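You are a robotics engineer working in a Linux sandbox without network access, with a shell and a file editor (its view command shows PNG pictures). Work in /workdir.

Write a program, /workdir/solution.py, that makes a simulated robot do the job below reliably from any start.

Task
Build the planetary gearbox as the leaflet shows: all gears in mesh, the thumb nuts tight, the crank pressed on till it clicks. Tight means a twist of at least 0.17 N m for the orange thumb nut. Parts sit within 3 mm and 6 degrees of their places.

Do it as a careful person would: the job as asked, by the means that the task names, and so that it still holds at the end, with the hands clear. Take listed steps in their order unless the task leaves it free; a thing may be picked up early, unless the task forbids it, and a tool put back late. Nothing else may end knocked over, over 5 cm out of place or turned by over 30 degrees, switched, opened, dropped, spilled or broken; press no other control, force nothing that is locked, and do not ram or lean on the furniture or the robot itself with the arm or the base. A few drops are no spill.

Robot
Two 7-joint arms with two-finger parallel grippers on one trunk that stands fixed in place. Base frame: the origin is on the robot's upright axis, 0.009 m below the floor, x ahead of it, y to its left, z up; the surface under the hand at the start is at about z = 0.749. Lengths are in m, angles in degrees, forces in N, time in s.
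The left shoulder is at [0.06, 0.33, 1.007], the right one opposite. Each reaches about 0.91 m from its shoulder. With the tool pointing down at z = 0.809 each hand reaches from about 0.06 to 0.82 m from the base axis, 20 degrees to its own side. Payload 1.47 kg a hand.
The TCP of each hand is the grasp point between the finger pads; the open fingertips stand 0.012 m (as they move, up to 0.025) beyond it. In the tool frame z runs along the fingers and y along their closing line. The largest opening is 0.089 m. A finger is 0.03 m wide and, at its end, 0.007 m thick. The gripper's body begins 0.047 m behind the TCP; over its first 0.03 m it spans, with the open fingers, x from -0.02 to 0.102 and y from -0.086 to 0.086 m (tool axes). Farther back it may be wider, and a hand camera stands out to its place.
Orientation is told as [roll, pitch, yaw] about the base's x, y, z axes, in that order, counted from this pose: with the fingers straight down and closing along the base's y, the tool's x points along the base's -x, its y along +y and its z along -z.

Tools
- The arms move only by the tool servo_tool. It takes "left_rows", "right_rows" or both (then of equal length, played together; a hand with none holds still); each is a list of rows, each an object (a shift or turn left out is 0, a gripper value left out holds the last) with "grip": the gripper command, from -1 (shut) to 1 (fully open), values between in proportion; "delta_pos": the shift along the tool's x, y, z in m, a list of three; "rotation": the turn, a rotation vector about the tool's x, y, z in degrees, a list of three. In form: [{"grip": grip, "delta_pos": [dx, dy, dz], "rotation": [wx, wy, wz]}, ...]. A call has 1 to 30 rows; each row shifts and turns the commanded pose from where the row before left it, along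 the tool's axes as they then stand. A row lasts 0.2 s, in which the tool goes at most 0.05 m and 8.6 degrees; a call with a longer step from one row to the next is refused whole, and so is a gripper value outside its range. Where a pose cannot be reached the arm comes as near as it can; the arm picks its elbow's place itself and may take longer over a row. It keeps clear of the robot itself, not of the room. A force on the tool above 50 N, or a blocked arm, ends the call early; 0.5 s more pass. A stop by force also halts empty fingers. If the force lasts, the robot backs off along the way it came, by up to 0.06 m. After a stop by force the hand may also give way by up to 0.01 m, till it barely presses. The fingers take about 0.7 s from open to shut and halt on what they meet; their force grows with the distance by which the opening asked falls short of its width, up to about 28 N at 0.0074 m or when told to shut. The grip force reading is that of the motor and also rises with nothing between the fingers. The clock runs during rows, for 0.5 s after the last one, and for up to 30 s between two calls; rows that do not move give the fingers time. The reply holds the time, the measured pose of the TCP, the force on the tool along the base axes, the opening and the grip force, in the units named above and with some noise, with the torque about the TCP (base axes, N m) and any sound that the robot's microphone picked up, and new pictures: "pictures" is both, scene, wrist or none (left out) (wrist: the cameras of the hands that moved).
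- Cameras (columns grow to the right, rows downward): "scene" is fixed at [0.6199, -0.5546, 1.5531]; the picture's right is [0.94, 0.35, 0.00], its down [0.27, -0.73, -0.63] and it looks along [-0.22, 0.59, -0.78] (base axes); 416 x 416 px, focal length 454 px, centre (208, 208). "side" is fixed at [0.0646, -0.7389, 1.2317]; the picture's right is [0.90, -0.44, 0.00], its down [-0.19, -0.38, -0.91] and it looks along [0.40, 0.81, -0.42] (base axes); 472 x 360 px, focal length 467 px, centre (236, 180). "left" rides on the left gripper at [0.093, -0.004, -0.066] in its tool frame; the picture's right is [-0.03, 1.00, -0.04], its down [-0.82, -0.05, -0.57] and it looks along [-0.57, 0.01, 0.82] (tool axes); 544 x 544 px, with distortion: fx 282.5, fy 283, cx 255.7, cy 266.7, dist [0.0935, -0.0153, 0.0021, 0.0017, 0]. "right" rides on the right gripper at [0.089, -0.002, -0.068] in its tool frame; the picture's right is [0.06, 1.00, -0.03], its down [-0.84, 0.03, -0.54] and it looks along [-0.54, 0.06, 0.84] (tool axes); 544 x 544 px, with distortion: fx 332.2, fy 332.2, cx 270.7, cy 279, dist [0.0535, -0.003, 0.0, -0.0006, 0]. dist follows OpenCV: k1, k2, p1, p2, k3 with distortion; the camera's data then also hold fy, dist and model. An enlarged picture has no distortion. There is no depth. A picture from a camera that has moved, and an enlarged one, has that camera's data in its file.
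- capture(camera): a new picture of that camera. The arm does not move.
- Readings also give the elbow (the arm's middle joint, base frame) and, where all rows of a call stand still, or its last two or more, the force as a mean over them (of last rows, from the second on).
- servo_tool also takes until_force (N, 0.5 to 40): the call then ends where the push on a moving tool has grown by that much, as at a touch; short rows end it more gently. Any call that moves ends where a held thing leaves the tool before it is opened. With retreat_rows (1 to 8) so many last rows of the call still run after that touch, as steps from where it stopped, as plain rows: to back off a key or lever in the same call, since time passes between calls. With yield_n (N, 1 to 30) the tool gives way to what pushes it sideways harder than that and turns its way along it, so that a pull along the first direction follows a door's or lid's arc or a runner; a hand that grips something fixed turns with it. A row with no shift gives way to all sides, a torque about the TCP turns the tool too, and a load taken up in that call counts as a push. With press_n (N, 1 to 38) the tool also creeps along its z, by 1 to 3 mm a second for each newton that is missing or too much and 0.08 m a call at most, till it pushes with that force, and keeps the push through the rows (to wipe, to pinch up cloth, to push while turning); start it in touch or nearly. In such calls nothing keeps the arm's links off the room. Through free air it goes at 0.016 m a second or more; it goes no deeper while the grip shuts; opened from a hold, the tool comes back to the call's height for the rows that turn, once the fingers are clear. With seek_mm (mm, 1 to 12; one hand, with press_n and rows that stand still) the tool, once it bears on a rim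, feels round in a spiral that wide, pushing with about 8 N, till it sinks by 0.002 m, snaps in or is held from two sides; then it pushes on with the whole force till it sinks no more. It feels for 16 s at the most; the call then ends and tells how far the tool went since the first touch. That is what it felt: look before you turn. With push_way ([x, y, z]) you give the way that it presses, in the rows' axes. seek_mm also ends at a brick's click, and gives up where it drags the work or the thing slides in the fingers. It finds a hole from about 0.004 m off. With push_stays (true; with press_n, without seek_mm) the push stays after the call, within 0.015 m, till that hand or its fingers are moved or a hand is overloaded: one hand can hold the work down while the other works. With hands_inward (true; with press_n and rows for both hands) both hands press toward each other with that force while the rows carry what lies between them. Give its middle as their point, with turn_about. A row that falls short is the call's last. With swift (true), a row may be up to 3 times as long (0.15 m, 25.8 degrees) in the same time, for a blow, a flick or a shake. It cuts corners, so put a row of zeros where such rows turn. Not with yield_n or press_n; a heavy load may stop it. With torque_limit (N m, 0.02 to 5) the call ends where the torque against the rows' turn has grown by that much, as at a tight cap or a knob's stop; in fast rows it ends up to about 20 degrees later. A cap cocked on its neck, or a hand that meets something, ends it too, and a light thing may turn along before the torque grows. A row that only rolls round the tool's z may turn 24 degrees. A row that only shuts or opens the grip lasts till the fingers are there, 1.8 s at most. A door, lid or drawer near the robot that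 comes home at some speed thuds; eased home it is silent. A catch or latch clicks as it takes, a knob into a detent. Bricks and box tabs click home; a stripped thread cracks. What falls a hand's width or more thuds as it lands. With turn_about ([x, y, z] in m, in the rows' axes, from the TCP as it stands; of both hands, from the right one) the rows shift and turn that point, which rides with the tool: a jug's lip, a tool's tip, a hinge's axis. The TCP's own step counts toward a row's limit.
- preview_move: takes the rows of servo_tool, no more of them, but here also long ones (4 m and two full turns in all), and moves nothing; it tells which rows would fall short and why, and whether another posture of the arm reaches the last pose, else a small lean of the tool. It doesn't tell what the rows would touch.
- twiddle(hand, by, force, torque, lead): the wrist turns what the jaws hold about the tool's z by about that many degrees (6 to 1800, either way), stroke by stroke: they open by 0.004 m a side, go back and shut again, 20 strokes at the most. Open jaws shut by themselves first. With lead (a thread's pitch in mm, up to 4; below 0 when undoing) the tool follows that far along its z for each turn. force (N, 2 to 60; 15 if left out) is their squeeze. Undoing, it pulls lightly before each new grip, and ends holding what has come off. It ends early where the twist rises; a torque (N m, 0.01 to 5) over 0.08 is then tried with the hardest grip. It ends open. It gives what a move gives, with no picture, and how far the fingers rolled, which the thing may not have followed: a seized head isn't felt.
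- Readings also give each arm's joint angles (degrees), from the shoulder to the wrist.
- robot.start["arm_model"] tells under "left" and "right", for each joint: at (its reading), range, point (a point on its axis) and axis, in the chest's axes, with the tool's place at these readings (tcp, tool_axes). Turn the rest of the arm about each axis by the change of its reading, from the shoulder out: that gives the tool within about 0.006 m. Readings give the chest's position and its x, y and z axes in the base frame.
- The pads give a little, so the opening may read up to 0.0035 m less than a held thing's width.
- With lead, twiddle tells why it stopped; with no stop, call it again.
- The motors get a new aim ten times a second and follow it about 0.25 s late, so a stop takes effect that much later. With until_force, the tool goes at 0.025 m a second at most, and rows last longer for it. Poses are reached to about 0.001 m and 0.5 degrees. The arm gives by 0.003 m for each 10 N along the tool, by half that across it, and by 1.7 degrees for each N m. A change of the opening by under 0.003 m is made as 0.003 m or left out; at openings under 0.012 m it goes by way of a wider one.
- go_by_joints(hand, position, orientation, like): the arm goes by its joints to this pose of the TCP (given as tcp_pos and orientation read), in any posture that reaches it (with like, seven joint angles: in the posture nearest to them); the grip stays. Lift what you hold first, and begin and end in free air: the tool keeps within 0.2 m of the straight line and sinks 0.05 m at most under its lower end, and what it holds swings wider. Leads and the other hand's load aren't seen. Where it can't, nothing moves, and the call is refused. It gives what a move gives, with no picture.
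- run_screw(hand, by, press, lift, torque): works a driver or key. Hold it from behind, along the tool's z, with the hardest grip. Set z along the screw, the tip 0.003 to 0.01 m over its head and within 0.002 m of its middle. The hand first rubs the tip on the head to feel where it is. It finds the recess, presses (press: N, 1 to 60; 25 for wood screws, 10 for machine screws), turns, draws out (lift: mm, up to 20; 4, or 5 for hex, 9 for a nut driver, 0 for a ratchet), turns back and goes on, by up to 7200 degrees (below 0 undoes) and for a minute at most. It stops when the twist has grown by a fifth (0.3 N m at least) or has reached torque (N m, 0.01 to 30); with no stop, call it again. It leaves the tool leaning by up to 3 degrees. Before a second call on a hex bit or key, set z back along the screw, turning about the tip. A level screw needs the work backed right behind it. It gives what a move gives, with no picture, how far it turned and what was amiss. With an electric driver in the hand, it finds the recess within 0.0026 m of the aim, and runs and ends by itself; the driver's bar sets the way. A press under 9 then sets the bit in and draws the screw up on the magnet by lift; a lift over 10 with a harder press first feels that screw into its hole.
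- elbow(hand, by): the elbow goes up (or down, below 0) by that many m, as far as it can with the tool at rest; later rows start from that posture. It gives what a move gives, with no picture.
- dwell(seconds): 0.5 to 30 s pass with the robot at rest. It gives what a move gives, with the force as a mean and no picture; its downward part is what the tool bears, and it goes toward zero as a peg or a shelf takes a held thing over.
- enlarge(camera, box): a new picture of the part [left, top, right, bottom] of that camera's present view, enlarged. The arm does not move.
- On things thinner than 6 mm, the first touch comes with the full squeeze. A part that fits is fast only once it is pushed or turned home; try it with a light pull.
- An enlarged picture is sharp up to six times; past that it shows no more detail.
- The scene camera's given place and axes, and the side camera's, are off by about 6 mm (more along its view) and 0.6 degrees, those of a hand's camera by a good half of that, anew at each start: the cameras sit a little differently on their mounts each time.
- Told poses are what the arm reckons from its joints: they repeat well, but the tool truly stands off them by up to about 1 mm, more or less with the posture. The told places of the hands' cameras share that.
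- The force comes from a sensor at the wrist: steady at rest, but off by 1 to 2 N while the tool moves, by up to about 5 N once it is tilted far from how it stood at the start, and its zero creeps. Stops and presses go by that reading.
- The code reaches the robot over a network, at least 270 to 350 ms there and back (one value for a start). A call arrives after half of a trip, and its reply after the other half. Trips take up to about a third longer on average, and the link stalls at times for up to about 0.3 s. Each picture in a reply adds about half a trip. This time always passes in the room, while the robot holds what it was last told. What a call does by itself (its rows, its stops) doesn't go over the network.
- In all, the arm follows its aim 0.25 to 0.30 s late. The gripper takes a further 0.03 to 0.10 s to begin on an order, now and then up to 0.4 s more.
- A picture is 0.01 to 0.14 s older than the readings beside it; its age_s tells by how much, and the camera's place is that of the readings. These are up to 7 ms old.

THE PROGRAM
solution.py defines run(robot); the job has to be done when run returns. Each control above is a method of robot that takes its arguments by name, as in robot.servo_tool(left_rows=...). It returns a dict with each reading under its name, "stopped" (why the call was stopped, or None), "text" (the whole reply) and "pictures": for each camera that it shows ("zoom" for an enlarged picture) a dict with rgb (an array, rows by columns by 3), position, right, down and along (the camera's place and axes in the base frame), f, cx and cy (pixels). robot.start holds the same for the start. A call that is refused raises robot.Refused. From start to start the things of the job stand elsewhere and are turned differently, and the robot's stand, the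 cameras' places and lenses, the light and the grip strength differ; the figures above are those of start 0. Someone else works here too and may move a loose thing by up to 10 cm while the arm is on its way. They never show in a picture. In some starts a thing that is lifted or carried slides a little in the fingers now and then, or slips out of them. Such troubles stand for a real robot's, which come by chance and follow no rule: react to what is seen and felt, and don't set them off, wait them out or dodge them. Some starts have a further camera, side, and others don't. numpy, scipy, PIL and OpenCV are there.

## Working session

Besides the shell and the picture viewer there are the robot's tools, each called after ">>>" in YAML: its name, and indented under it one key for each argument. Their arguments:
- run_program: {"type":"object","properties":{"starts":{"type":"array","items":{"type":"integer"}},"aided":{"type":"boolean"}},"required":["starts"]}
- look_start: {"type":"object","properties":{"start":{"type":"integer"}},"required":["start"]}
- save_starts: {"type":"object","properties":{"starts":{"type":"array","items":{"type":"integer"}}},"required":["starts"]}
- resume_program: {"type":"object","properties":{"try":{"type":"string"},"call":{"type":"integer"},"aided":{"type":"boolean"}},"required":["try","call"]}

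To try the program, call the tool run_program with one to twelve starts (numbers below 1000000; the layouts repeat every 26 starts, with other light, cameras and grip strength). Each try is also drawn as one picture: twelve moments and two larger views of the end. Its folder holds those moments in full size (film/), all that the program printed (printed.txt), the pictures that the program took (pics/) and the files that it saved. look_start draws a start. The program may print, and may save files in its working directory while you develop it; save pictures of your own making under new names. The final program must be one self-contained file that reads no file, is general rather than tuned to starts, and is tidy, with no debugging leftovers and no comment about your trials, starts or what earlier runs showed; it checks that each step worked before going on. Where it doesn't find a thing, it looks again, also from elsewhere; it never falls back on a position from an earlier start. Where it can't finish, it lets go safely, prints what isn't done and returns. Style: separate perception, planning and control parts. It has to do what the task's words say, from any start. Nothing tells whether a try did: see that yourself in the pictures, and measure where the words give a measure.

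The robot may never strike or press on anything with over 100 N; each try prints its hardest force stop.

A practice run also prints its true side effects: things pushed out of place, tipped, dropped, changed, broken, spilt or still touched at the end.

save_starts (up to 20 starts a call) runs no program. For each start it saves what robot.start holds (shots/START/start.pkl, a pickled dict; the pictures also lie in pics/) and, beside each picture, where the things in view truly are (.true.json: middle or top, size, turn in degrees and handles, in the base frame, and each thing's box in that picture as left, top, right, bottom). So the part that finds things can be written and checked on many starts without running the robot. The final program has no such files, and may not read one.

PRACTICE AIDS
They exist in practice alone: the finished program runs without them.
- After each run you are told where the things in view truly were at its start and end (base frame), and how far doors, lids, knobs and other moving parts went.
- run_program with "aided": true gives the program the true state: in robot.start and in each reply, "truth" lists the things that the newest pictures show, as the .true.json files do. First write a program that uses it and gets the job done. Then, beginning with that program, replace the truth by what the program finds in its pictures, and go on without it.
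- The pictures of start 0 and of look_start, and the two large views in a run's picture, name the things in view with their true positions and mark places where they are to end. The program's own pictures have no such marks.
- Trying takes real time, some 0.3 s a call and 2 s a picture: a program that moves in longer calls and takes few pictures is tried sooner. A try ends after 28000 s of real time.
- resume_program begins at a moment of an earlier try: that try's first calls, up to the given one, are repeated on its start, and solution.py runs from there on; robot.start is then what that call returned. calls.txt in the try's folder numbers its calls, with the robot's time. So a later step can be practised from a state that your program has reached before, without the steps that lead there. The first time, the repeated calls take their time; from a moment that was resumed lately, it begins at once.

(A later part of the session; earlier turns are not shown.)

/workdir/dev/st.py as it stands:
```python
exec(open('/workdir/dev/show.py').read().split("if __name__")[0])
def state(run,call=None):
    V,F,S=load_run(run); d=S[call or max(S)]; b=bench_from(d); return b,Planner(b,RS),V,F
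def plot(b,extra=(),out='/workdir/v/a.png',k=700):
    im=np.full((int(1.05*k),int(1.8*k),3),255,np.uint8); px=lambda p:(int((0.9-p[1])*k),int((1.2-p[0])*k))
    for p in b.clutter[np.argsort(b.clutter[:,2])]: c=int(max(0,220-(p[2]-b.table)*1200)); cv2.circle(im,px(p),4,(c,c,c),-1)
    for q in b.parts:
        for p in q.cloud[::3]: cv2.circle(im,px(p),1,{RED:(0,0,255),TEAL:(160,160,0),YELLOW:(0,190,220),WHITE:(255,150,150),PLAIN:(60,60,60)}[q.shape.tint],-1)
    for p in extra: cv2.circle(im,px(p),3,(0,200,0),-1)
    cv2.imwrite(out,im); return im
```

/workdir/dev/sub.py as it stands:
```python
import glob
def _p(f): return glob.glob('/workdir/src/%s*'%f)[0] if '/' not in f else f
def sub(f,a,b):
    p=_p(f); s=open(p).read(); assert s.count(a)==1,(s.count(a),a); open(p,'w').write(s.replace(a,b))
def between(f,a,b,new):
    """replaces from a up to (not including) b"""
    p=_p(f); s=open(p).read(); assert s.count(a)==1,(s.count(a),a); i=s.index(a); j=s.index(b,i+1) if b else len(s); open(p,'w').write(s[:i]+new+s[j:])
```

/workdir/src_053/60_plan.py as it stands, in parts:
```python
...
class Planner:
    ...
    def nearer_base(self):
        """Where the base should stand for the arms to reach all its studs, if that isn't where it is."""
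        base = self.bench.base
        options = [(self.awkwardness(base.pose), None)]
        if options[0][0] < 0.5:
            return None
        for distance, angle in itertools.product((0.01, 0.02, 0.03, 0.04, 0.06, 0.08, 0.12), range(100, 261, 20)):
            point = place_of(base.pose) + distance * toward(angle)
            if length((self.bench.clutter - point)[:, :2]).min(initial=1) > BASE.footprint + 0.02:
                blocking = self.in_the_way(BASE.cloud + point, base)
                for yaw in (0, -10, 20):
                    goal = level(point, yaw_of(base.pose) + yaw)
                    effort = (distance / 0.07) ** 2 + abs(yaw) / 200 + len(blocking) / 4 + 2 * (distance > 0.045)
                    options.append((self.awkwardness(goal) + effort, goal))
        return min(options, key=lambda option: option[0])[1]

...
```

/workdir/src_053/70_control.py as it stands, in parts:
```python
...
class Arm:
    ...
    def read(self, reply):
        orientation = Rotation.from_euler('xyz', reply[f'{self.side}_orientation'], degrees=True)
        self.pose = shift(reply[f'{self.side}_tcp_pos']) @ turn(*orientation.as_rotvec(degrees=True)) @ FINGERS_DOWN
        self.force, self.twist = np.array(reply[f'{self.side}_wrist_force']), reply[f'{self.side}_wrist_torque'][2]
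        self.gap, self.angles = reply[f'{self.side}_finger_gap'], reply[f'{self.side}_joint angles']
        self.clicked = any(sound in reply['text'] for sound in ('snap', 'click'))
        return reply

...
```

>>> run_program:
  starts: [94,68,33,115,116,117,118,119,121,122,123,124]

```text
start 94: the program ran to its end; ended at 1790 s after 926 calls; force stops 0; side effects: none; picture: runs/053_start94/film.png
truly, at the start (base frame, m): gearbox base middle [0.758, 0.135, 0.775], turned -94.0 degrees; red bearing middle [0.64, 0.189, 0.741], turned 122.0 degrees; red bearing middle [0.598, 0.051, 0.741], turned 74.0 degrees; red bearing middle [0.941, 0.118, 0.741], turned -118.0 degrees; red bearing middle [0.605, 0.089, 0.741], turned 74.0 degrees; red bearing middle [0.925, 0.031, 0.741], turned 98.0 degrees; planet carrier middle [0.929, 0.264, 0.747], turned 174.0 degrees; ring gear middle [0.714, 0.387, 0.75], turned -146.0 degrees; planet gear middle [0.653, -0.147, 0.75], turned 17.0 degrees; planet gear middle [0.907, 0.499, 0.75], turned 6.0 degrees; planet gear middle [1.04, 0.418, 0.75], turned -145.0 degrees; sun gear middle [0.64, -0.088, 0.766], turned 120.0 degrees; three-armed bridge middle [0.753, -0.054, 0.743], turned -81.0 degrees; white spacer middle [0.881, 0.43, 0.747], turned -58.0 degrees; white spacer middle [0.588, -0.078, 0.747], turned -80.0 degrees; white spacer middle [0.726, -0.22, 0.747], turned 120.0 degrees
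truly, at the end (base frame, m): gearbox base middle [0.641, 0.177, 0.775], turned -81.0 degrees; red bearing middle [0.677, 0.181, 0.765], turned 120.0 degrees; red bearing middle [0.619, 0.205, 0.765], turned 101.0 degrees; red bearing middle [0.64, 0.177, 0.801], turned -129.0 degrees; red bearing middle [0.641, 0.177, 0.755], turned 63.0 degrees; red bearing middle [0.627, 0.143, 0.765], turned 97.0 degrees; planet carrier middle [0.635, 0.183, 0.762], turned 128.0 degrees; ring gear middle [0.638, 0.168, 0.764], turned 159.0 degrees; planet gear middle [0.627, 0.143, 0.776], turned 16.0 degrees; planet gear middle [0.676, 0.181, 0.776], turned 12.0 degrees; planet gear middle [0.619, 0.205, 0.776], turned -165.0 degrees; sun gear middle [0.641, 0.177, 0.79], turned 105.0 degrees; three-armed bridge middle [0.658, 0.18, 0.798], turned -81.0 degrees; white spacer middle [0.596, 0.232, 0.785], turned -33.0 degrees; white spacer middle [0.616, 0.111, 0.785], turned -90.0 degrees; white spacer middle [0.711, 0.188, 0.785], turned 109.0 degrees
The gearbox is built.

start 68: the program ran to its end; ended at 1825 s after 906 calls; force stops 0; side effects: none; picture: runs/053_start68/film.png
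truly, at the start (base frame, m): gearbox base middle [0.758, 0.135, 0.778], turned -94.0 degrees; red bearing middle [0.64, 0.189, 0.744], turned 122.0 degrees; red bearing middle [0.598, 0.051, 0.744], turned 74.0 degrees; red bearing middle [0.941, 0.118, 0.744], turned -118.0 degrees; red bearing middle [0.605, 0.089, 0.744], turned 74.0 degrees; red bearing middle [0.925, 0.031, 0.744], turned 98.0 degrees; planet carrier middle [0.929, 0.264, 0.75], turned 174.0 degrees; ring gear middle [0.714, 0.387, 0.752], turned -146.0 degrees; planet gear middle [0.653, -0.147, 0.753], turned 17.0 degrees; planet gear middle [0.907, 0.499, 0.753], turned 6.0 degrees; planet gear middle [1.04, 0.418, 0.753], turned -145.0 degrees; sun gear middle [0.64, -0.088, 0.768], turned 120.0 degrees; three-armed bridge middle [0.753, -0.054, 0.745], turned -81.0 degrees; white spacer middle [0.881, 0.43, 0.749], turned -58.0 degrees; white spacer middle [0.588, -0.078, 0.749], turned -80.0 degrees; white spacer middle [0.726, -0.22, 0.749], turned 120.0 degrees
truly, at the end (base frame, m): gearbox base middle [0.662, 0.214, 0.778], turned -79.0 degrees; red bearing middle [0.639, 0.241, 0.768], turned -17.0 degrees; red bearing middle [0.698, 0.221, 0.768], turned 74.0 degrees; red bearing middle [0.662, 0.214, 0.804], turned -91.0 degrees; red bearing middle [0.662, 0.214, 0.758], turned 63.0 degrees; red bearing middle [0.651, 0.18, 0.768], turned 143.0 degrees; planet carrier middle [0.656, 0.221, 0.764], turned 131.0 degrees; ring gear middle [0.66, 0.206, 0.766], turned 161.0 degrees; planet gear middle [0.651, 0.18, 0.778], turned 42.0 degrees; planet gear middle [0.698, 0.221, 0.778], turned 13.0 degrees; planet gear middle [0.639, 0.241, 0.778], turned -169.0 degrees; sun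 gear middle [0.662, 0.214, 0.792], turned 115.0 degrees; three-armed bridge middle [0.679, 0.217, 0.801], turned -79.0 degrees; white spacer middle [0.639, 0.147, 0.787], turned -94.0 degrees; white spacer middle [0.616, 0.268, 0.787], turned -88.0 degrees; white spacer middle [0.732, 0.227, 0.787], turned 121.0 degrees
The gearbox is built.

start 33: the program ran to its end; ended at 243 s after 150 calls; force stops 0; side effects: none; picture: runs/053_start33/film.png
truly, at the start (base frame, m): gearbox base middle [0.778, 0.031, 0.779], turned -85.0 degrees; red bearing middle [0.848, 0.143, 0.745], turned 120.0 degrees; red bearing middle [0.616, 0.125, 0.745], turned -158.0 degrees; red bearing middle [0.641, -0.003, 0.745], turned 0.0 degrees; red bearing middle [0.612, 0.268, 0.745], turned -5.0 degrees; red bearing middle [0.644, 0.078, 0.745], turned -21.0 degrees; planet carrier middle [0.884, 0.225, 0.751], turned -96.0 degrees; ring gear middle [0.727, 0.267, 0.753], turned -115.0 degrees; planet gear middle [0.614, 0.337, 0.754], turned 168.0 degrees; planet gear middle [0.911, 0.339, 0.754], turned -160.0 degrees; planet gear middle [1.063, 0.257, 0.754], turned -114.0 degrees; sun gear middle [0.963, 0.069, 0.769], turned 174.0 degrees; three-armed bridge middle [0.723, -0.162, 0.746], turned -151.0 degrees; white spacer middle [0.587, -0.111, 0.75], turned -122.0 degrees; white spacer middle [0.547, -0.205, 0.75], turned -8.0 degrees; white spacer middle [0.587, 0.046, 0.75], turned 43.0 degrees
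truly, at the end (base frame, m): gearbox base middle [0.778, 0.031, 0.779], turned -85.0 degrees; red bearing middle [0.848, 0.143, 0.745], turned 120.0 degrees; red bearing middle [0.616, 0.125, 0.745], turned -158.0 degrees; red bearing middle [0.641, -0.003, 0.745], turned 0.0 degrees; red bearing middle [0.612, 0.268, 0.745], turned -5.0 degrees; red bearing middle [0.644, 0.078, 0.745], turned -21.0 degrees; planet carrier middle [0.884, 0.225, 0.751], turned -96.0 degrees; ring gear middle [0.727, 0.267, 0.753], turned -115.0 degrees; planet gear middle [0.614, 0.337, 0.754], turned 168.0 degrees; planet gear middle [0.911, 0.339, 0.754], turned -160.0 degrees; planet gear middle [1.063, 0.257, 0.754], turned -114.0 degrees; sun gear middle [0.963, 0.069, 0.769], turned 174.0 degrees; three-armed bridge middle [0.723, -0.162, 0.746], turned -151.0 degrees; white spacer middle [0.587, -0.111, 0.75], turned -122.0 degrees; white spacer middle [0.547, -0.205, 0.75], turned -8.0 degrees; white spacer middle [0.587, 0.046, 0.75], turned 43.0 degrees
Stopped, because no bearing can be got at. Not built in: 5 x bearing, 1 x planet carrier, 1 x ring gear, 3 x planet gear, 1 x sun gear, 3 x spacer, 1 x bridge, 3 x thumb nut, 1 x crank.

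start 115: the program ran to its end; ended at 1510 s after 870 calls; force stops 0; side effects: none; picture: runs/053_start115/film.png
truly, at the start (base frame, m): gearbox base middle [0.514, -0.178, 0.785], turned -93.0 degrees; red bearing middle [0.335, -0.089, 0.751], turned 17.0 degrees; red bearing middle [0.643, -0.069, 0.751], turned 51.0 degrees; red bearing middle [0.307, -0.391, 0.751], turned 85.0 degrees; red bearing middle [0.605, -0.417, 0.751], turned 21.0 degrees; red bearing middle [0.651, -0.212, 0.751], turned -129.0 degrees; planet carrier middle [0.589, -0.036, 0.757], turned -22.0 degrees; ring gear middle [0.429, 0.027, 0.76], turned 52.0 degrees; planet gear middle [0.479, 0.15, 0.76], turned 173.0 degrees; planet gear middle [0.287, -0.525, 0.76], turned 141.0 degrees; planet gear middle [0.31, -0.599, 0.76], turned 43.0 degrees; sun gear middle [0.31, -0.243, 0.776], turned 45.0 degrees; three-armed bridge middle [0.42, -0.473, 0.752], turned -117.0 degrees; white spacer middle [0.66, 0.12, 0.757], turned 39.0 degrees; white spacer middle [0.628, -0.523, 0.757], turned 83.0 degrees; white spacer middle [0.791, -0.111, 0.757], turned 88.0 degrees
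truly, at the end (base frame, m): gearbox base middle [0.511, -0.179, 0.785], turned -96.0 degrees; red bearing middle [0.492, -0.209, 0.775], turned 10.0 degrees; red bearing middle [0.496, -0.147, 0.775], turned 45.0 degrees; red bearing middle [0.511, -0.18, 0.811], turned 83.0 degrees; red bearing middle [0.548, -0.182, 0.775], turned -23.0 degrees; red bearing middle [0.511, -0.179, 0.765], turned -131.0 degrees; planet carrier middle [0.521, -0.18, 0.772], turned -4.0 degrees; ring gear middle [0.508, -0.171, 0.774], turned 24.0 degrees; planet gear middle [0.496, -0.147, 0.786], turned 167.0 degrees; planet gear middle [0.492, -0.209, 0.786], turned 140.0 degrees; planet gear middle [0.548, -0.182, 0.786], turned 48.0 degrees; sun gear middle [0.511, -0.179, 0.8], turned 50.0 degrees; three-armed bridge middle [0.528, -0.181, 0.808], turned -96.0 degrees; white spacer middle [0.483, -0.114, 0.795], turned 35.0 degrees; white spacer middle [0.469, -0.236, 0.795], turned -50.0 degrees; white spacer middle [0.582, -0.187, 0.795], turned 75.0 degrees
The gearbox is built.

start 116: the program ran to its end; ended at 1568 s after 843 calls; force stops 0; side effects: none; picture: runs/053_start116/film.png
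truly, at the start (base frame, m): gearbox base middle [0.577, 0.057, 0.769], turned -110.0 degrees; red bearing middle [0.445, 0.329, 0.735], turned 114.0 degrees; red bearing middle [0.458, 0.061, 0.735], turned 51.0 degrees; red bearing middle [0.392, 0.069, 0.735], turned -39.0 degrees; red bearing middle [0.32, -0.205, 0.735], turned -54.0 degrees; red bearing middle [0.721, -0.1, 0.735], turned -19.0 degrees; planet carrier middle [0.667, 0.192, 0.741], turned 116.0 degrees; ring gear middle [0.554, 0.274, 0.743], turned 153.0 degrees; planet gear middle [0.688, 0.322, 0.744], turned -132.0 degrees; planet gear middle [0.7, -0.01, 0.744], turned 9.0 degrees; planet gear middle [0.822, 0.237, 0.744], turned -96.0 degrees; sun gear middle [0.678, -0.073, 0.759], turned -101.0 degrees; three-armed bridge middle [0.481, -0.194, 0.736], turned -130.0 degrees; white spacer middle [0.435, 0.176, 0.74], turned 1.0 degrees; white spacer middle [0.559, -0.084, 0.74], turned -76.0 degrees; white spacer middle [0.382, -0.164, 0.74], turned -24.0 degrees
truly, at the end (base frame, m): gearbox base middle [0.577, 0.055, 0.769], turned -118.0 degrees; red bearing middle [0.578, 0.054, 0.749], turned 98.0 degrees; red bearing middle [0.611, 0.039, 0.759], turned 33.0 degrees; red bearing middle [0.548, 0.033, 0.759], turned -50.0 degrees; red bearing middle [0.575, 0.09, 0.759], turned -53.0 degrees; red bearing middle [0.577, 0.055, 0.795], turned -43.0 degrees; planet carrier middle [0.577, 0.063, 0.755], turned 95.0 degrees; ring gear middle [0.571, 0.05, 0.757], turned 122.0 degrees; planet gear middle [0.575, 0.09, 0.769], turned -153.0 degrees; planet gear middle [0.611, 0.039, 0.769], turned 88.0 degrees; planet gear middle [0.548, 0.034, 0.769], turned -92.0 degrees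; sun gear middle [0.577, 0.054, 0.783], turned -123.0 degrees; three-armed bridge middle [0.593, 0.046, 0.792], turned -118.0 degrees; white spacer middle [0.576, 0.125, 0.778], turned -6.0 degrees; white spacer middle [0.517, 0.017, 0.778], turned -88.0 degrees; white spacer middle [0.64, 0.021, 0.778], turned -42.0 degrees
The gearbox is built.

start 117: the program ran to its end; ended at 1422 s after 787 calls; force stops 0; side effects: none; picture: runs/053_start117/film.png
truly, at the start (base frame, m): gearbox base middle [0.565, 0.031, 0.779], turned -91.0 degrees; red bearing middle [0.515, 0.222, 0.745], turned 85.0 degrees; red bearing middle [0.465, 0.237, 0.745], turned -19.0 degrees; red bearing middle [0.424, 0.21, 0.745], turned -42.0 degrees; red bearing middle [0.442, 0.049, 0.745], turned -41.0 degrees; red bearing middle [0.427, 0.147, 0.745], turned 97.0 degrees; planet carrier middle [0.696, 0.297, 0.751], turned -5.0 degrees; ring gear middle [0.442, 0.371, 0.753], turned -90.0 degrees; planet gear middle [0.617, 0.334, 0.754], turned -174.0 degrees; planet gear middle [0.89, -0.19, 0.754], turned 93.0 degrees; planet gear middle [0.651, 0.215, 0.754], turned -169.0 degrees; sun gear middle [0.709, -0.304, 0.769], turned -77.0 degrees; three-armed bridge middle [0.638, -0.123, 0.746], turned -73.0 degrees; white spacer middle [0.505, -0.172, 0.75], turned -117.0 degrees; white spacer middle [0.673, 0.046, 0.75], turned -17.0 degrees; white spacer middle [0.717, 0.437, 0.75], turned -120.0 degrees
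truly, at the end (base frame, m): gearbox base middle [0.564, 0.037, 0.779], turned -102.0 degrees; red bearing middle [0.564, 0.037, 0.759], turned 76.0 degrees; red bearing middle [0.555, 0.072, 0.769], turned 38.0 degrees; red bearing middle [0.539, 0.011, 0.769], turned -64.0 degrees; red bearing middle [0.599, 0.028, 0.769], turned -51.0 degrees; red bearing middle [0.564, 0.037, 0.805], turned 79.0 degrees; planet carrier middle [0.573, 0.035, 0.765], turned -14.0 degrees; ring gear middle [0.572, 0.036, 0.767], turned -102.0 degrees; planet gear middle [0.555, 0.072, 0.779], turned 177.0 degrees; planet gear middle [0.599, 0.028, 0.779], turned 118.0 degrees; planet gear middle [0.539, 0.011, 0.779], turned 176.0 degrees; sun gear middle [0.564, 0.037, 0.793], turned -102.0 degrees; three-armed bridge middle [0.581, 0.034, 0.802], turned -102.0 degrees; white spacer middle [0.633, 0.023, 0.788], turned -131.0 degrees; white spacer middle [0.517, -0.016, 0.788], turned -32.0 degrees; white spacer middle [0.542, 0.105, 0.788], turned -129.0 degrees
The gearbox is built.

start 118: the program ran to its end; ended at 1324 s after 723 calls; force stops 0; side effects: none; picture: runs/053_start118/film.png
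truly, at the start (base frame, m): gearbox base middle [0.545, -0.031, 0.775], turned -102.0 degrees; red bearing middle [0.439, -0.193, 0.741], turned -83.0 degrees; red bearing middle [0.431, 0.088, 0.741], turned -7.0 degrees; red bearing middle [0.483, 0.137, 0.741], turned -106.0 degrees; red bearing middle [0.343, 0.071, 0.741], turned -103.0 degrees; red bearing middle [0.353, -0.192, 0.741], turned -139.0 degrees; planet carrier middle [0.602, 0.184, 0.747], turned -169.0 degrees; ring gear middle [0.416, 0.242, 0.749], turned -64.0 degrees; planet gear middle [0.596, 0.334, 0.75], turned 29.0 degrees; planet gear middle [0.297, 0.151, 0.75], turned -168.0 degrees; planet gear middle [0.709, -0.205, 0.75], turned 169.0 degrees; sun gear middle [0.577, -0.401, 0.765], turned -2.0 degrees; three-armed bridge middle [0.55, -0.233, 0.742], turned -91.0 degrees; white spacer middle [0.392, -0.125, 0.746], turned 139.0 degrees; white spacer middle [0.53, 0.29, 0.746], turned 80.0 degrees; white spacer middle [0.376, -0.031, 0.746], turned 53.0 degrees
truly, at the end (base frame, m): gearbox base middle [0.545, -0.033, 0.775], turned -104.0 degrees; red bearing middle [0.523, -0.061, 0.765], turned -78.0 degrees; red bearing middle [0.532, 0.001, 0.765], turned -6.0 degrees; red bearing middle [0.545, -0.033, 0.755], turned -107.0 degrees; red bearing middle [0.581, -0.039, 0.765], turned -97.0 degrees; red bearing middle [0.545, -0.033, 0.801], turned -143.0 degrees; planet carrier middle [0.539, -0.04, 0.761], turned -129.0 degrees; ring gear middle [0.553, -0.035, 0.763], turned -104.0 degrees; planet gear middle [0.532, 0.0, 0.775], turned 33.0 degrees; planet gear middle [0.523, -0.061, 0.775], turned -176.0 degrees; planet gear middle [0.581, -0.038, 0.775],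 turned 154.0 degrees; sun gear middle [0.544, -0.034, 0.789], turned -5.0 degrees; three-armed bridge middle [0.562, -0.038, 0.798], turned -104.0 degrees; white spacer middle [0.613, -0.05, 0.784], turned 130.0 degrees; white spacer middle [0.495, -0.084, 0.784], turned 85.0 degrees; white spacer middle [0.525, 0.035, 0.784], turned 54.0 degrees
The gearbox is built.

start 119: the program ran to its end; ended at 1372 s after 744 calls; force stops 0; side effects: none; picture: runs/053_start119/film.png
truly, at the start (base frame, m): gearbox base middle [0.495, -0.021, 0.784], turned -109.0 degrees; red bearing middle [0.324, -0.248, 0.75], turned 16.0 degrees; red bearing middle [0.383, 0.17, 0.75], turned 86.0 degrees; red bearing middle [0.335, 0.194, 0.75], turned -5.0 degrees; red bearing middle [0.626, -0.199, 0.75], turned 84.0 degrees; red bearing middle [0.339, -0.353, 0.75], turned -146.0 degrees; planet carrier middle [0.629, 0.132, 0.756], turned 63.0 degrees; ring gear middle [0.437, 0.275, 0.759], turned -121.0 degrees; planet gear middle [0.666, 0.263, 0.759], turned -65.0 degrees; planet gear middle [0.669, -0.002, 0.759], turned -21.0 degrees; planet gear middle [0.54, 0.272, 0.759], turned 2.0 degrees; sun gear middle [0.635, -0.34, 0.775], turned 82.0 degrees; three-armed bridge middle [0.508, -0.282, 0.751], turned -77.0 degrees; white spacer middle [0.323, 0.03, 0.756], turned -3.0 degrees; white spacer middle [0.6, -0.249, 0.756], turned 9.0 degrees; white spacer middle [0.324, -0.173, 0.756], turned 25.0 degrees
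truly, at the end (base frame, m): gearbox base middle [0.494, -0.02, 0.784], turned -110.0 degrees; red bearing middle [0.503, 0.015, 0.774], turned 63.0 degrees; red bearing middle [0.494, -0.02, 0.764], turned 82.0 degrees; red bearing middle [0.46, -0.03, 0.774], turned -29.0 degrees; red bearing middle [0.521, -0.045, 0.774], turned 74.0 degrees; red bearing middle [0.494, -0.02, 0.81], turned -149.0 degrees; planet carrier middle [0.496, -0.011, 0.771], turned 77.0 degrees; ring gear middle [0.503, -0.023, 0.773], turned -110.0 degrees; planet gear middle [0.503, 0.014, 0.785], turned -63.0 degrees; planet gear middle [0.521, -0.045, 0.785], turned -31.0 degrees; planet gear middle [0.46, -0.03, 0.785], turned -3.0 degrees; sun gear middle [0.494, -0.02, 0.799], turned 81.0 degrees; three-armed bridge middle [0.511, -0.027, 0.807], turned -110.0 degrees; white spacer middle [0.482, 0.05, 0.794], turned -4.0 degrees; white spacer middle [0.44, -0.065, 0.794], turned 22.0 degrees; white spacer middle [0.561, -0.044, 0.794], turned 18.0 degrees
The gearbox is built.

start 121: the program ran to its end; ended at 1356 s after 713 calls; force stops 0; side effects: none; picture: runs/053_start121/film.png
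truly, at the start (base frame, m): gearbox base middle [0.471, 0.074, 0.775], turned -87.0 degrees; red bearing middle [0.471, 0.212, 0.741], turned 104.0 degrees; red bearing middle [0.604, 0.166, 0.741], turned 26.0 degrees; red bearing middle [0.301, -0.03, 0.741], turned 16.0 degrees; red bearing middle [0.412, -0.254, 0.741], turned 134.0 degrees; red bearing middle [0.309, 0.072, 0.741], turned -94.0 degrees; planet carrier middle [0.667, 0.394, 0.747], turned 32.0 degrees; ring gear middle [0.323, 0.393, 0.749], turned 89.0 degrees; planet gear middle [0.359, 0.285, 0.75], turned -49.0 degrees; planet gear middle [0.585, 0.343, 0.75], turned 1.0 degrees; planet gear middle [0.578, 0.238, 0.75], turned -12.0 degrees; sun gear middle [0.702, -0.237, 0.765], turned 1.0 degrees; three-armed bridge middle [0.471, -0.122, 0.742], turned -75.0 degrees; white spacer middle [0.363, -0.183, 0.746], turned -58.0 degrees; white spacer middle [0.319, 0.149, 0.746], turned 132.0 degrees; white spacer middle [0.277, -0.239, 0.746], turned -88.0 degrees
truly, at the end (base frame, m): gearbox base middle [0.47, 0.074, 0.775], turned -90.0 degrees; red bearing middle [0.47, 0.074, 0.755], turned 103.0 degrees; red bearing middle [0.452, 0.043, 0.765], turned 53.0 degrees; red bearing middle [0.453, 0.106, 0.765], turned 4.0 degrees; red bearing middle [0.469, 0.074, 0.801], turned 128.0 degrees; red bearing middle [0.507, 0.073, 0.765], turned -99.0 degrees; planet carrier middle [0.479, 0.074, 0.761], turned -1.0 degrees; ring gear middle [0.466, 0.081, 0.763], turned 30.0 degrees; planet gear middle [0.453, 0.105, 0.775], turned -57.0 degrees; planet gear middle [0.506, 0.073, 0.775], turned 1.0 degrees; planet gear middle [0.452, 0.044, 0.775], turned -27.0 degrees; sun gear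 middle [0.47, 0.074, 0.789], turned -20.0 degrees; three-armed bridge middle [0.487, 0.074, 0.798], turned -90.0 degrees; white spacer middle [0.541, 0.075, 0.784], turned -55.0 degrees; white spacer middle [0.434, 0.135, 0.784], turned 126.0 degrees; white spacer middle [0.435, 0.013, 0.784], turned -28.0 degrees
The gearbox is built.

start 122: the program ran to its end; ended at 1486 s after 857 calls; force stops 0; side effects: none; picture: runs/053_start122/film.png
truly, at the start (base frame, m): gearbox base middle [0.428, 0.048, 0.784], turned -175.0 degrees; red bearing middle [0.6, 0.05, 0.75], turned -109.0 degrees; red bearing middle [0.298, -0.055, 0.75], turned 130.0 degrees; red bearing middle [0.301, 0.014, 0.75], turned 40.0 degrees; red bearing middle [0.376, -0.131, 0.75], turned -41.0 degrees; red bearing middle [0.338, -0.361, 0.75], turned 32.0 degrees; planet carrier middle [0.658, 0.125, 0.755], turned 1.0 degrees; ring gear middle [0.435, 0.245, 0.758], turned -96.0 degrees; planet gear middle [0.677, 0.234, 0.759], turned -113.0 degrees; planet gear middle [0.297, 0.333, 0.759], turned -124.0 degrees; planet gear middle [0.653, -0.204, 0.759], turned 49.0 degrees; sun gear middle [0.677, -0.105, 0.774], turned 103.0 degrees; three-armed bridge middle [0.534, -0.142, 0.751], turned -120.0 degrees; white spacer middle [0.511, -0.323, 0.755], turned 13.0 degrees; white spacer middle [0.33, -0.307, 0.755], turned -159.0 degrees; white spacer middle [0.348, -0.108, 0.755], turned -23.0 degrees
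truly, at the end (base frame, m): gearbox base middle [0.425, 0.047, 0.784], turned -179.0 degrees; red bearing middle [0.454, 0.069, 0.773], turned -110.0 degrees; red bearing middle [0.425, 0.047, 0.763], turned 122.0 degrees; red bearing middle [0.392, 0.062, 0.773], turned 29.0 degrees; red bearing middle [0.429, 0.012, 0.773], turned -73.0 degrees; red bearing middle [0.425, 0.047, 0.809], turned 26.0 degrees; planet carrier middle [0.432, 0.053, 0.77], turned 37.0 degrees; ring gear middle [0.432, 0.052, 0.772], turned -59.0 degrees; planet gear middle [0.454, 0.069, 0.784], turned -129.0 degrees; planet gear middle [0.43, 0.012, 0.784], turned -131.0 degrees; planet gear middle [0.392, 0.062, 0.784], turned 49.0 degrees; sun gear middle [0.425, 0.047, 0.798], turned 12.0 degrees; three-armed bridge middle [0.426, 0.03, 0.806], turned -179.0 degrees; white spacer middle [0.486, 0.084, 0.793], turned -2.0 degrees; white spacer middle [0.427, -0.023, 0.793], turned -166.0 degrees; white spacer middle [0.363, 0.082, 0.793], turned -20.0 degrees
The gearbox is built.

start 123: the program ran to its end; ended at 1405 s after 777 calls; force stops 0; side effects: none; picture: runs/053_start123/film.png
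truly, at the start (base frame, m): gearbox base middle [0.503, 0.02, 0.777], turned 174.0 degrees; red bearing middle [0.485, 0.23, 0.743], turned -91.0 degrees; red bearing middle [0.292, -0.01, 0.743], turned -145.0 degrees; red bearing middle [0.385, -0.138, 0.743], turned 71.0 degrees; red bearing middle [0.341, -0.111, 0.743], turned 124.0 degrees; red bearing middle [0.606, -0.243, 0.743], turned -141.0 degrees; planet carrier middle [0.595, 0.165, 0.749], turned -91.0 degrees; ring gear middle [0.376, 0.291, 0.751], turned 101.0 degrees; planet gear middle [0.488, 0.326, 0.752], turned -98.0 degrees; planet gear middle [0.578, 0.259, 0.752], turned -72.0 degrees; planet gear middle [0.714, 0.355, 0.752], turned 78.0 degrees; sun gear middle [0.59, -0.157, 0.767], turned -83.0 degrees; three-armed bridge middle [0.493, -0.171, 0.744], turned -74.0 degrees; white spacer middle [0.507, -0.35, 0.748], turned -12.0 degrees; white spacer middle [0.324, 0.082, 0.748], turned 10.0 degrees; white spacer middle [0.627, 0.023, 0.748], turned 62.0 degrees
truly, at the end (base frame, m): gearbox base middle [0.498, 0.027, 0.777], turned 161.0 degrees; red bearing middle [0.486, -0.007, 0.767], turned -94.0 degrees; red bearing middle [0.534, 0.033, 0.767], turned -165.0 degrees; red bearing middle [0.498, 0.027, 0.803], turned 65.0 degrees; red bearing middle [0.476, 0.055, 0.767], turned 104.0 degrees; red bearing middle [0.498, 0.027, 0.757], turned -152.0 degrees; planet carrier middle [0.495, 0.019, 0.763], turned -110.0 degrees; ring gear middle [0.493, 0.034, 0.765], turned 41.0 degrees; planet gear middle [0.534, 0.033, 0.777], turned -104.0 degrees; planet gear middle [0.476, 0.055, 0.777], turned -74.0 degrees; planet gear middle [0.486, -0.007, 0.777], turned 77.0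 degrees; sun gear middle [0.498, 0.027, 0.791], turned -102.0 degrees; three-armed bridge middle [0.515, 0.031, 0.8], turned -79.0 degrees; white spacer middle [0.568, 0.041, 0.786], turned -18.0 degrees; white spacer middle [0.452, 0.081, 0.786], turned -9.0 degrees; white spacer middle [0.474, -0.04, 0.786], turned -4.0 degrees
The gearbox is built.

start 124: the program ran to its end; ended at 1510 s after 857 calls; force stops 0; side effects: none; picture: runs/053_start124/film.png
truly, at the start (base frame, m): gearbox base middle [0.573, 0.044, 0.768], turned -98.0 degrees; red bearing middle [0.612, 0.367, 0.734], turned -25.0 degrees; red bearing middle [0.481, 0.104, 0.734], turned -105.0 degrees; red bearing middle [0.731, -0.071, 0.734], turned 133.0 degrees; red bearing middle [0.369, -0.135, 0.734], turned -146.0 degrees; red bearing middle [0.342, -0.049, 0.734], turned 114.0 degrees; planet carrier middle [0.77, 0.14, 0.74], turned -134.0 degrees; ring gear middle [0.509, 0.242, 0.742], turned -14.0 degrees; planet gear middle [0.753, 0.282, 0.743], turned -108.0 degrees; planet gear middle [0.881, 0.232, 0.743], turned -133.0 degrees; planet gear middle [0.677, 0.321, 0.743], turned -113.0 degrees; sun gear middle [0.535, -0.361, 0.758], turned -30.0 degrees; three-armed bridge middle [0.493, -0.158, 0.735], turned -113.0 degrees; white spacer middle [0.394, -0.228, 0.739], turned 78.0 degrees; white spacer middle [0.292, -0.198, 0.739], turned 65.0 degrees; white spacer middle [0.37, -0.094, 0.739], turned 25.0 degrees
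truly, at the end (base frame, m): gearbox base middle [0.573, 0.045, 0.768], turned -102.0 degrees; red bearing middle [0.573, 0.045, 0.748], turned -117.0 degrees; red bearing middle [0.608, 0.039, 0.758], turned -82.0 degrees; red bearing middle [0.573, 0.045, 0.794], turned 123.0 degrees; red bearing middle [0.55, 0.018, 0.758], turned -172.0 degrees; red bearing middle [0.561, 0.079, 0.758], turned 116.0 degrees; planet carrier middle [0.567, 0.039, 0.754], turned -130.0 degrees; ring gear middle [0.571, 0.053, 0.756], turned 18.0 degrees; planet gear middle [0.55, 0.018, 0.768], turned -101.0 degrees; planet gear middle [0.608, 0.039, 0.768], turned -132.0 degrees; planet gear middle [0.561, 0.079, 0.768], turned -104.0 degrees; sun gear middle [0.573, 0.045, 0.782], turned -23.0 degrees; three-armed bridge middle [0.59, 0.041, 0.791], turned -102.0 degrees; white spacer middle [0.525, -0.008, 0.777], turned 72.0 degrees; white spacer middle [0.643, 0.03, 0.777], turned 54.0 degrees; white spacer middle [0.551, 0.113, 0.777], turned 2.0 degrees
The gearbox is built.
```

```bash
cd /workdir; dev/D 053 210; grep -h "CAL " runs/053_start33/log.txt | cut -c1-120; cat dev/T; for s in 94 68 115 123; do dev/T 053_start$s | cut -c1-200; done
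```

```text
start33 seated 0 150/243 wall 288 relays 0 | 149[0]:no bearing can be got at; 149[0]:no bearing can be got at; 149[0]:no bearing can be got at; 149[0]:no bearing can be got at; 149[0]:no bearing can be got at; 149[0]:no bearing can be got at; 149[0]:no be
start68 seated 19 906/1825 wall 2805 relays 16 | 
start94 seated 19 926/1790 wall 2766 relays 17 | 
start115 seated 19 870/1510 wall 2690 relays 4 | 169[0]:bearing is not between fingers as planned; 340[5]:ring gear sits badly in fingers; 781[18]:crank has left fingers; 812[18]:crank has left fingers
start116 seated 19 843/1567 wall 2612 relays 6 | 206[1]:planet carrier is not between fingers as planned; 368[6]:planet gear has left fingers; 385[6]:planet gear has left fingers; 386[6]:arm stopped on its way; 795[18]:crank has left fingers
start117 seated 19 787/1422 wall 2491 relays 6 | 
start118 seated 19 723/1324 wall 2438 relays 1 | 
start119 seated 19 744/1372 wall 2251 relays 2 | 255[3]:bearing is not home; 356[7]:planet gear is not between fingers as planned
start121 seated 19 713/1356 wall 2324 relays 1 | 
start122 seated 19 857/1486 wall 2465 relays 1 | 272[0]:bearing is not home; 585[13]:bridge is not between fingers as planned
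start123 seated 19 777/1404 wall 2515 relays 2 | 726[18]:crank has left fingers; 738[18]:crank can not be got out of gearbox
start124 seated 19 857/1509 wall 2627 relays 5 | 148[0]:bearing has left fingers; 201[0]:bearing is not home; 246[1]:planet carrier has left fingers
119/147 CAL 8 [ 5.4 -1.5  0.4] [0.22, -0.34, 0.08] [527.48, -330.72, 741.42] scatter 0.98
144/187 CAL 8 [-3.  -0.4  0.4] [-0.5, -0.37, -0.04] [611.77, 268.07, 740.59] scatter 0.73
#!/usr/bin/env python3
import sys,glob,re
for d in sorted(glob.glob('/workdir/runs/%s*'%sys.argv[1]),key=lambda d:int(d.split('start')[1])):
    on=False; st=0; strokes=0
    for l in open(d+'/log.txt'):
        if 'RUN_DOWN' in l: strokes=0; st=0
        if 'torque_limit' in l: strokes+=1; st+='torque grew' in l
        if 'TIGHTEN' in l: on=True; T=[]; c=l.split('/')[0]
        elif on and 'servo' in l: T.append(round(100*float(re.search(r' T(-?[\d.]+)',l)[1])))
        elif on:
            on=False
            if max(T)>int(sys.argv[2] if len(sys.argv)>2 else 7): print(d.split('_')[-1],c,'strokes',strokes,'stops',st,*T)
start94 747 strokes 8 stops 1 2 12 11 12 13 23 18 25 30 28 29 1
start94 797 strokes 16 stops 2 11 16 10 21 21 27 29 25 30 1
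start94 857 strokes 24 stops 3 8 11 0 3 11 20 19 21 24 28 24 27 0
start68 721 strokes 8 stops 1 0 6 12 11 17 14 16 14 19 26 28 25 -2
start68 773 strokes 16 stops 2 -9 9 10 14 11 22 23 23 27 26 -1
start68 837 strokes 24 stops 3 6 9 5 8 15 19 17 20 19 31 25 22 -1
start115 639 strokes 8 stops 1 -3 8 13 17 15 18 21 27 31 30 1
start115 690 strokes 16 stops 2 6 3 3 13 18 16 26 22 24 20 32 31 0
start115 746 strokes 24 stops 3 -4 13 12 18 19 22 26 25 23 35 -1
start123 574 strokes 8 stops 1 3 12 7 18 13 24 23 23 32 11 23 22 24 26 33 1
start123 628 strokes 16 stops 2 -1 7 13 19 16 19 24 19 27 32 27 31 1
start123 681 strokes 24 stops 3 1 7 11 22 24 16 18 34 27 27 2
```

```bash
cd /workdir && python3 - <<'E'
exec(open('/workdir/dev/sub.py').read())
sub('60',"itertools.product((0.01, 0.02, 0.03, 0.04, 0.06, 0.08, 0.12), range(100, 261, 20)):","itertools.product(np.array([1, 2, 3, 4, 6, 8, 12, 16]) / 100, range(100, 261, 20)):")
E
timeout 550 python3 dev/dry.py 053_start33 2>&1 | cut -c1-150 | grep -v "^ " | tail -22
```

```text
shift bearing [0.615 0.125] L lean 0 c2.1 w22 [0.59 0.19] 2.5s
shift bearing [0.644 0.078] L lean -0 c2.6 w22 [ 0.56 -0.08] 2.9s
shift spacer [0.586 0.046] R lean -0 c1.9 w15 [ 0.61 -0.2 ] 3.9s
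shift bearing [ 0.64  -0.003] R lean 0 c2.4 w22 [ 0.57 -0.27] 2.5s
shift gearbox base [0.777 0.031] L lean 25 c0.9 w8 [0.617 0.031] 1.3s
shift bearing [0.849 0.143] L lean 35 c4.0 w22 [ 0.55 -0.15] 12.7s
RAKE sun gear [0.961 0.069] ring gear [0.719 0.271] L lean 40 c8.2 w18 [0.935 0.077] [-0.143  0.041 -0.   ] [-0.042  0.072  0.041] gc1.71 [] 12.0s
shift planet carrier [0.884 0.235] L lean 35 c5.7 w20 [0.74 0.14] 4.9s
shift planet gear [0.91 0.34] L lean 45 c3.4 w40 [0.62 0.33] 3.6s
Traceback (most recent call last):
Setback: no planet gear can be got at
```

```bash
cd /workdir && python3 dev/lint.py; diff -r src src_053; timeout 500 python3 dev/dry.py 045_start42 2>&1 | tail -8
```

```text
2315 lines 119790 chars
diff -r src/60_plan.py src_053/60_plan.py
264c264
<         for distance, angle in itertools.product(np.array([1, 2, 3, 4, 6, 8, 12, 16]) / 100, range(100, 261, 20)):
---
>         for distance, angle in itertools.product((0.01, 0.02, 0.03, 0.04, 0.06, 0.08, 0.12), range(100, 261, 20)):
shift sun gear [ 0.642 -0.089] R lean 0 c2.9 w40 [ 0.62 -0.01] 2.4s
shift spacer [ 0.728 -0.222] R lean 0 c2.5 w15 [0.6 0. ] 4.1s
shift bridge [ 0.736 -0.058] R lean 25 c4.1 w18 [ 0.63 -0.08] 1.1s
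shift bearing [0.835 0.027] L lean 45 c4.0 w22 [0.64 0.35] 0.8s
shift thumb nut [ 0.663 -0.208] R lean 0 c2.6 w24 [0.6 0. ] 1.8s
shift crank [ 0.852 -0.188] R lean 35 c5.4 w56 [ 0.641 -0.069] 2.3s
shift crank [ 0.62 -0.06] R lean -10 c3.5 w56 [ 0.623 -0.019] 0.5s
done 20
```

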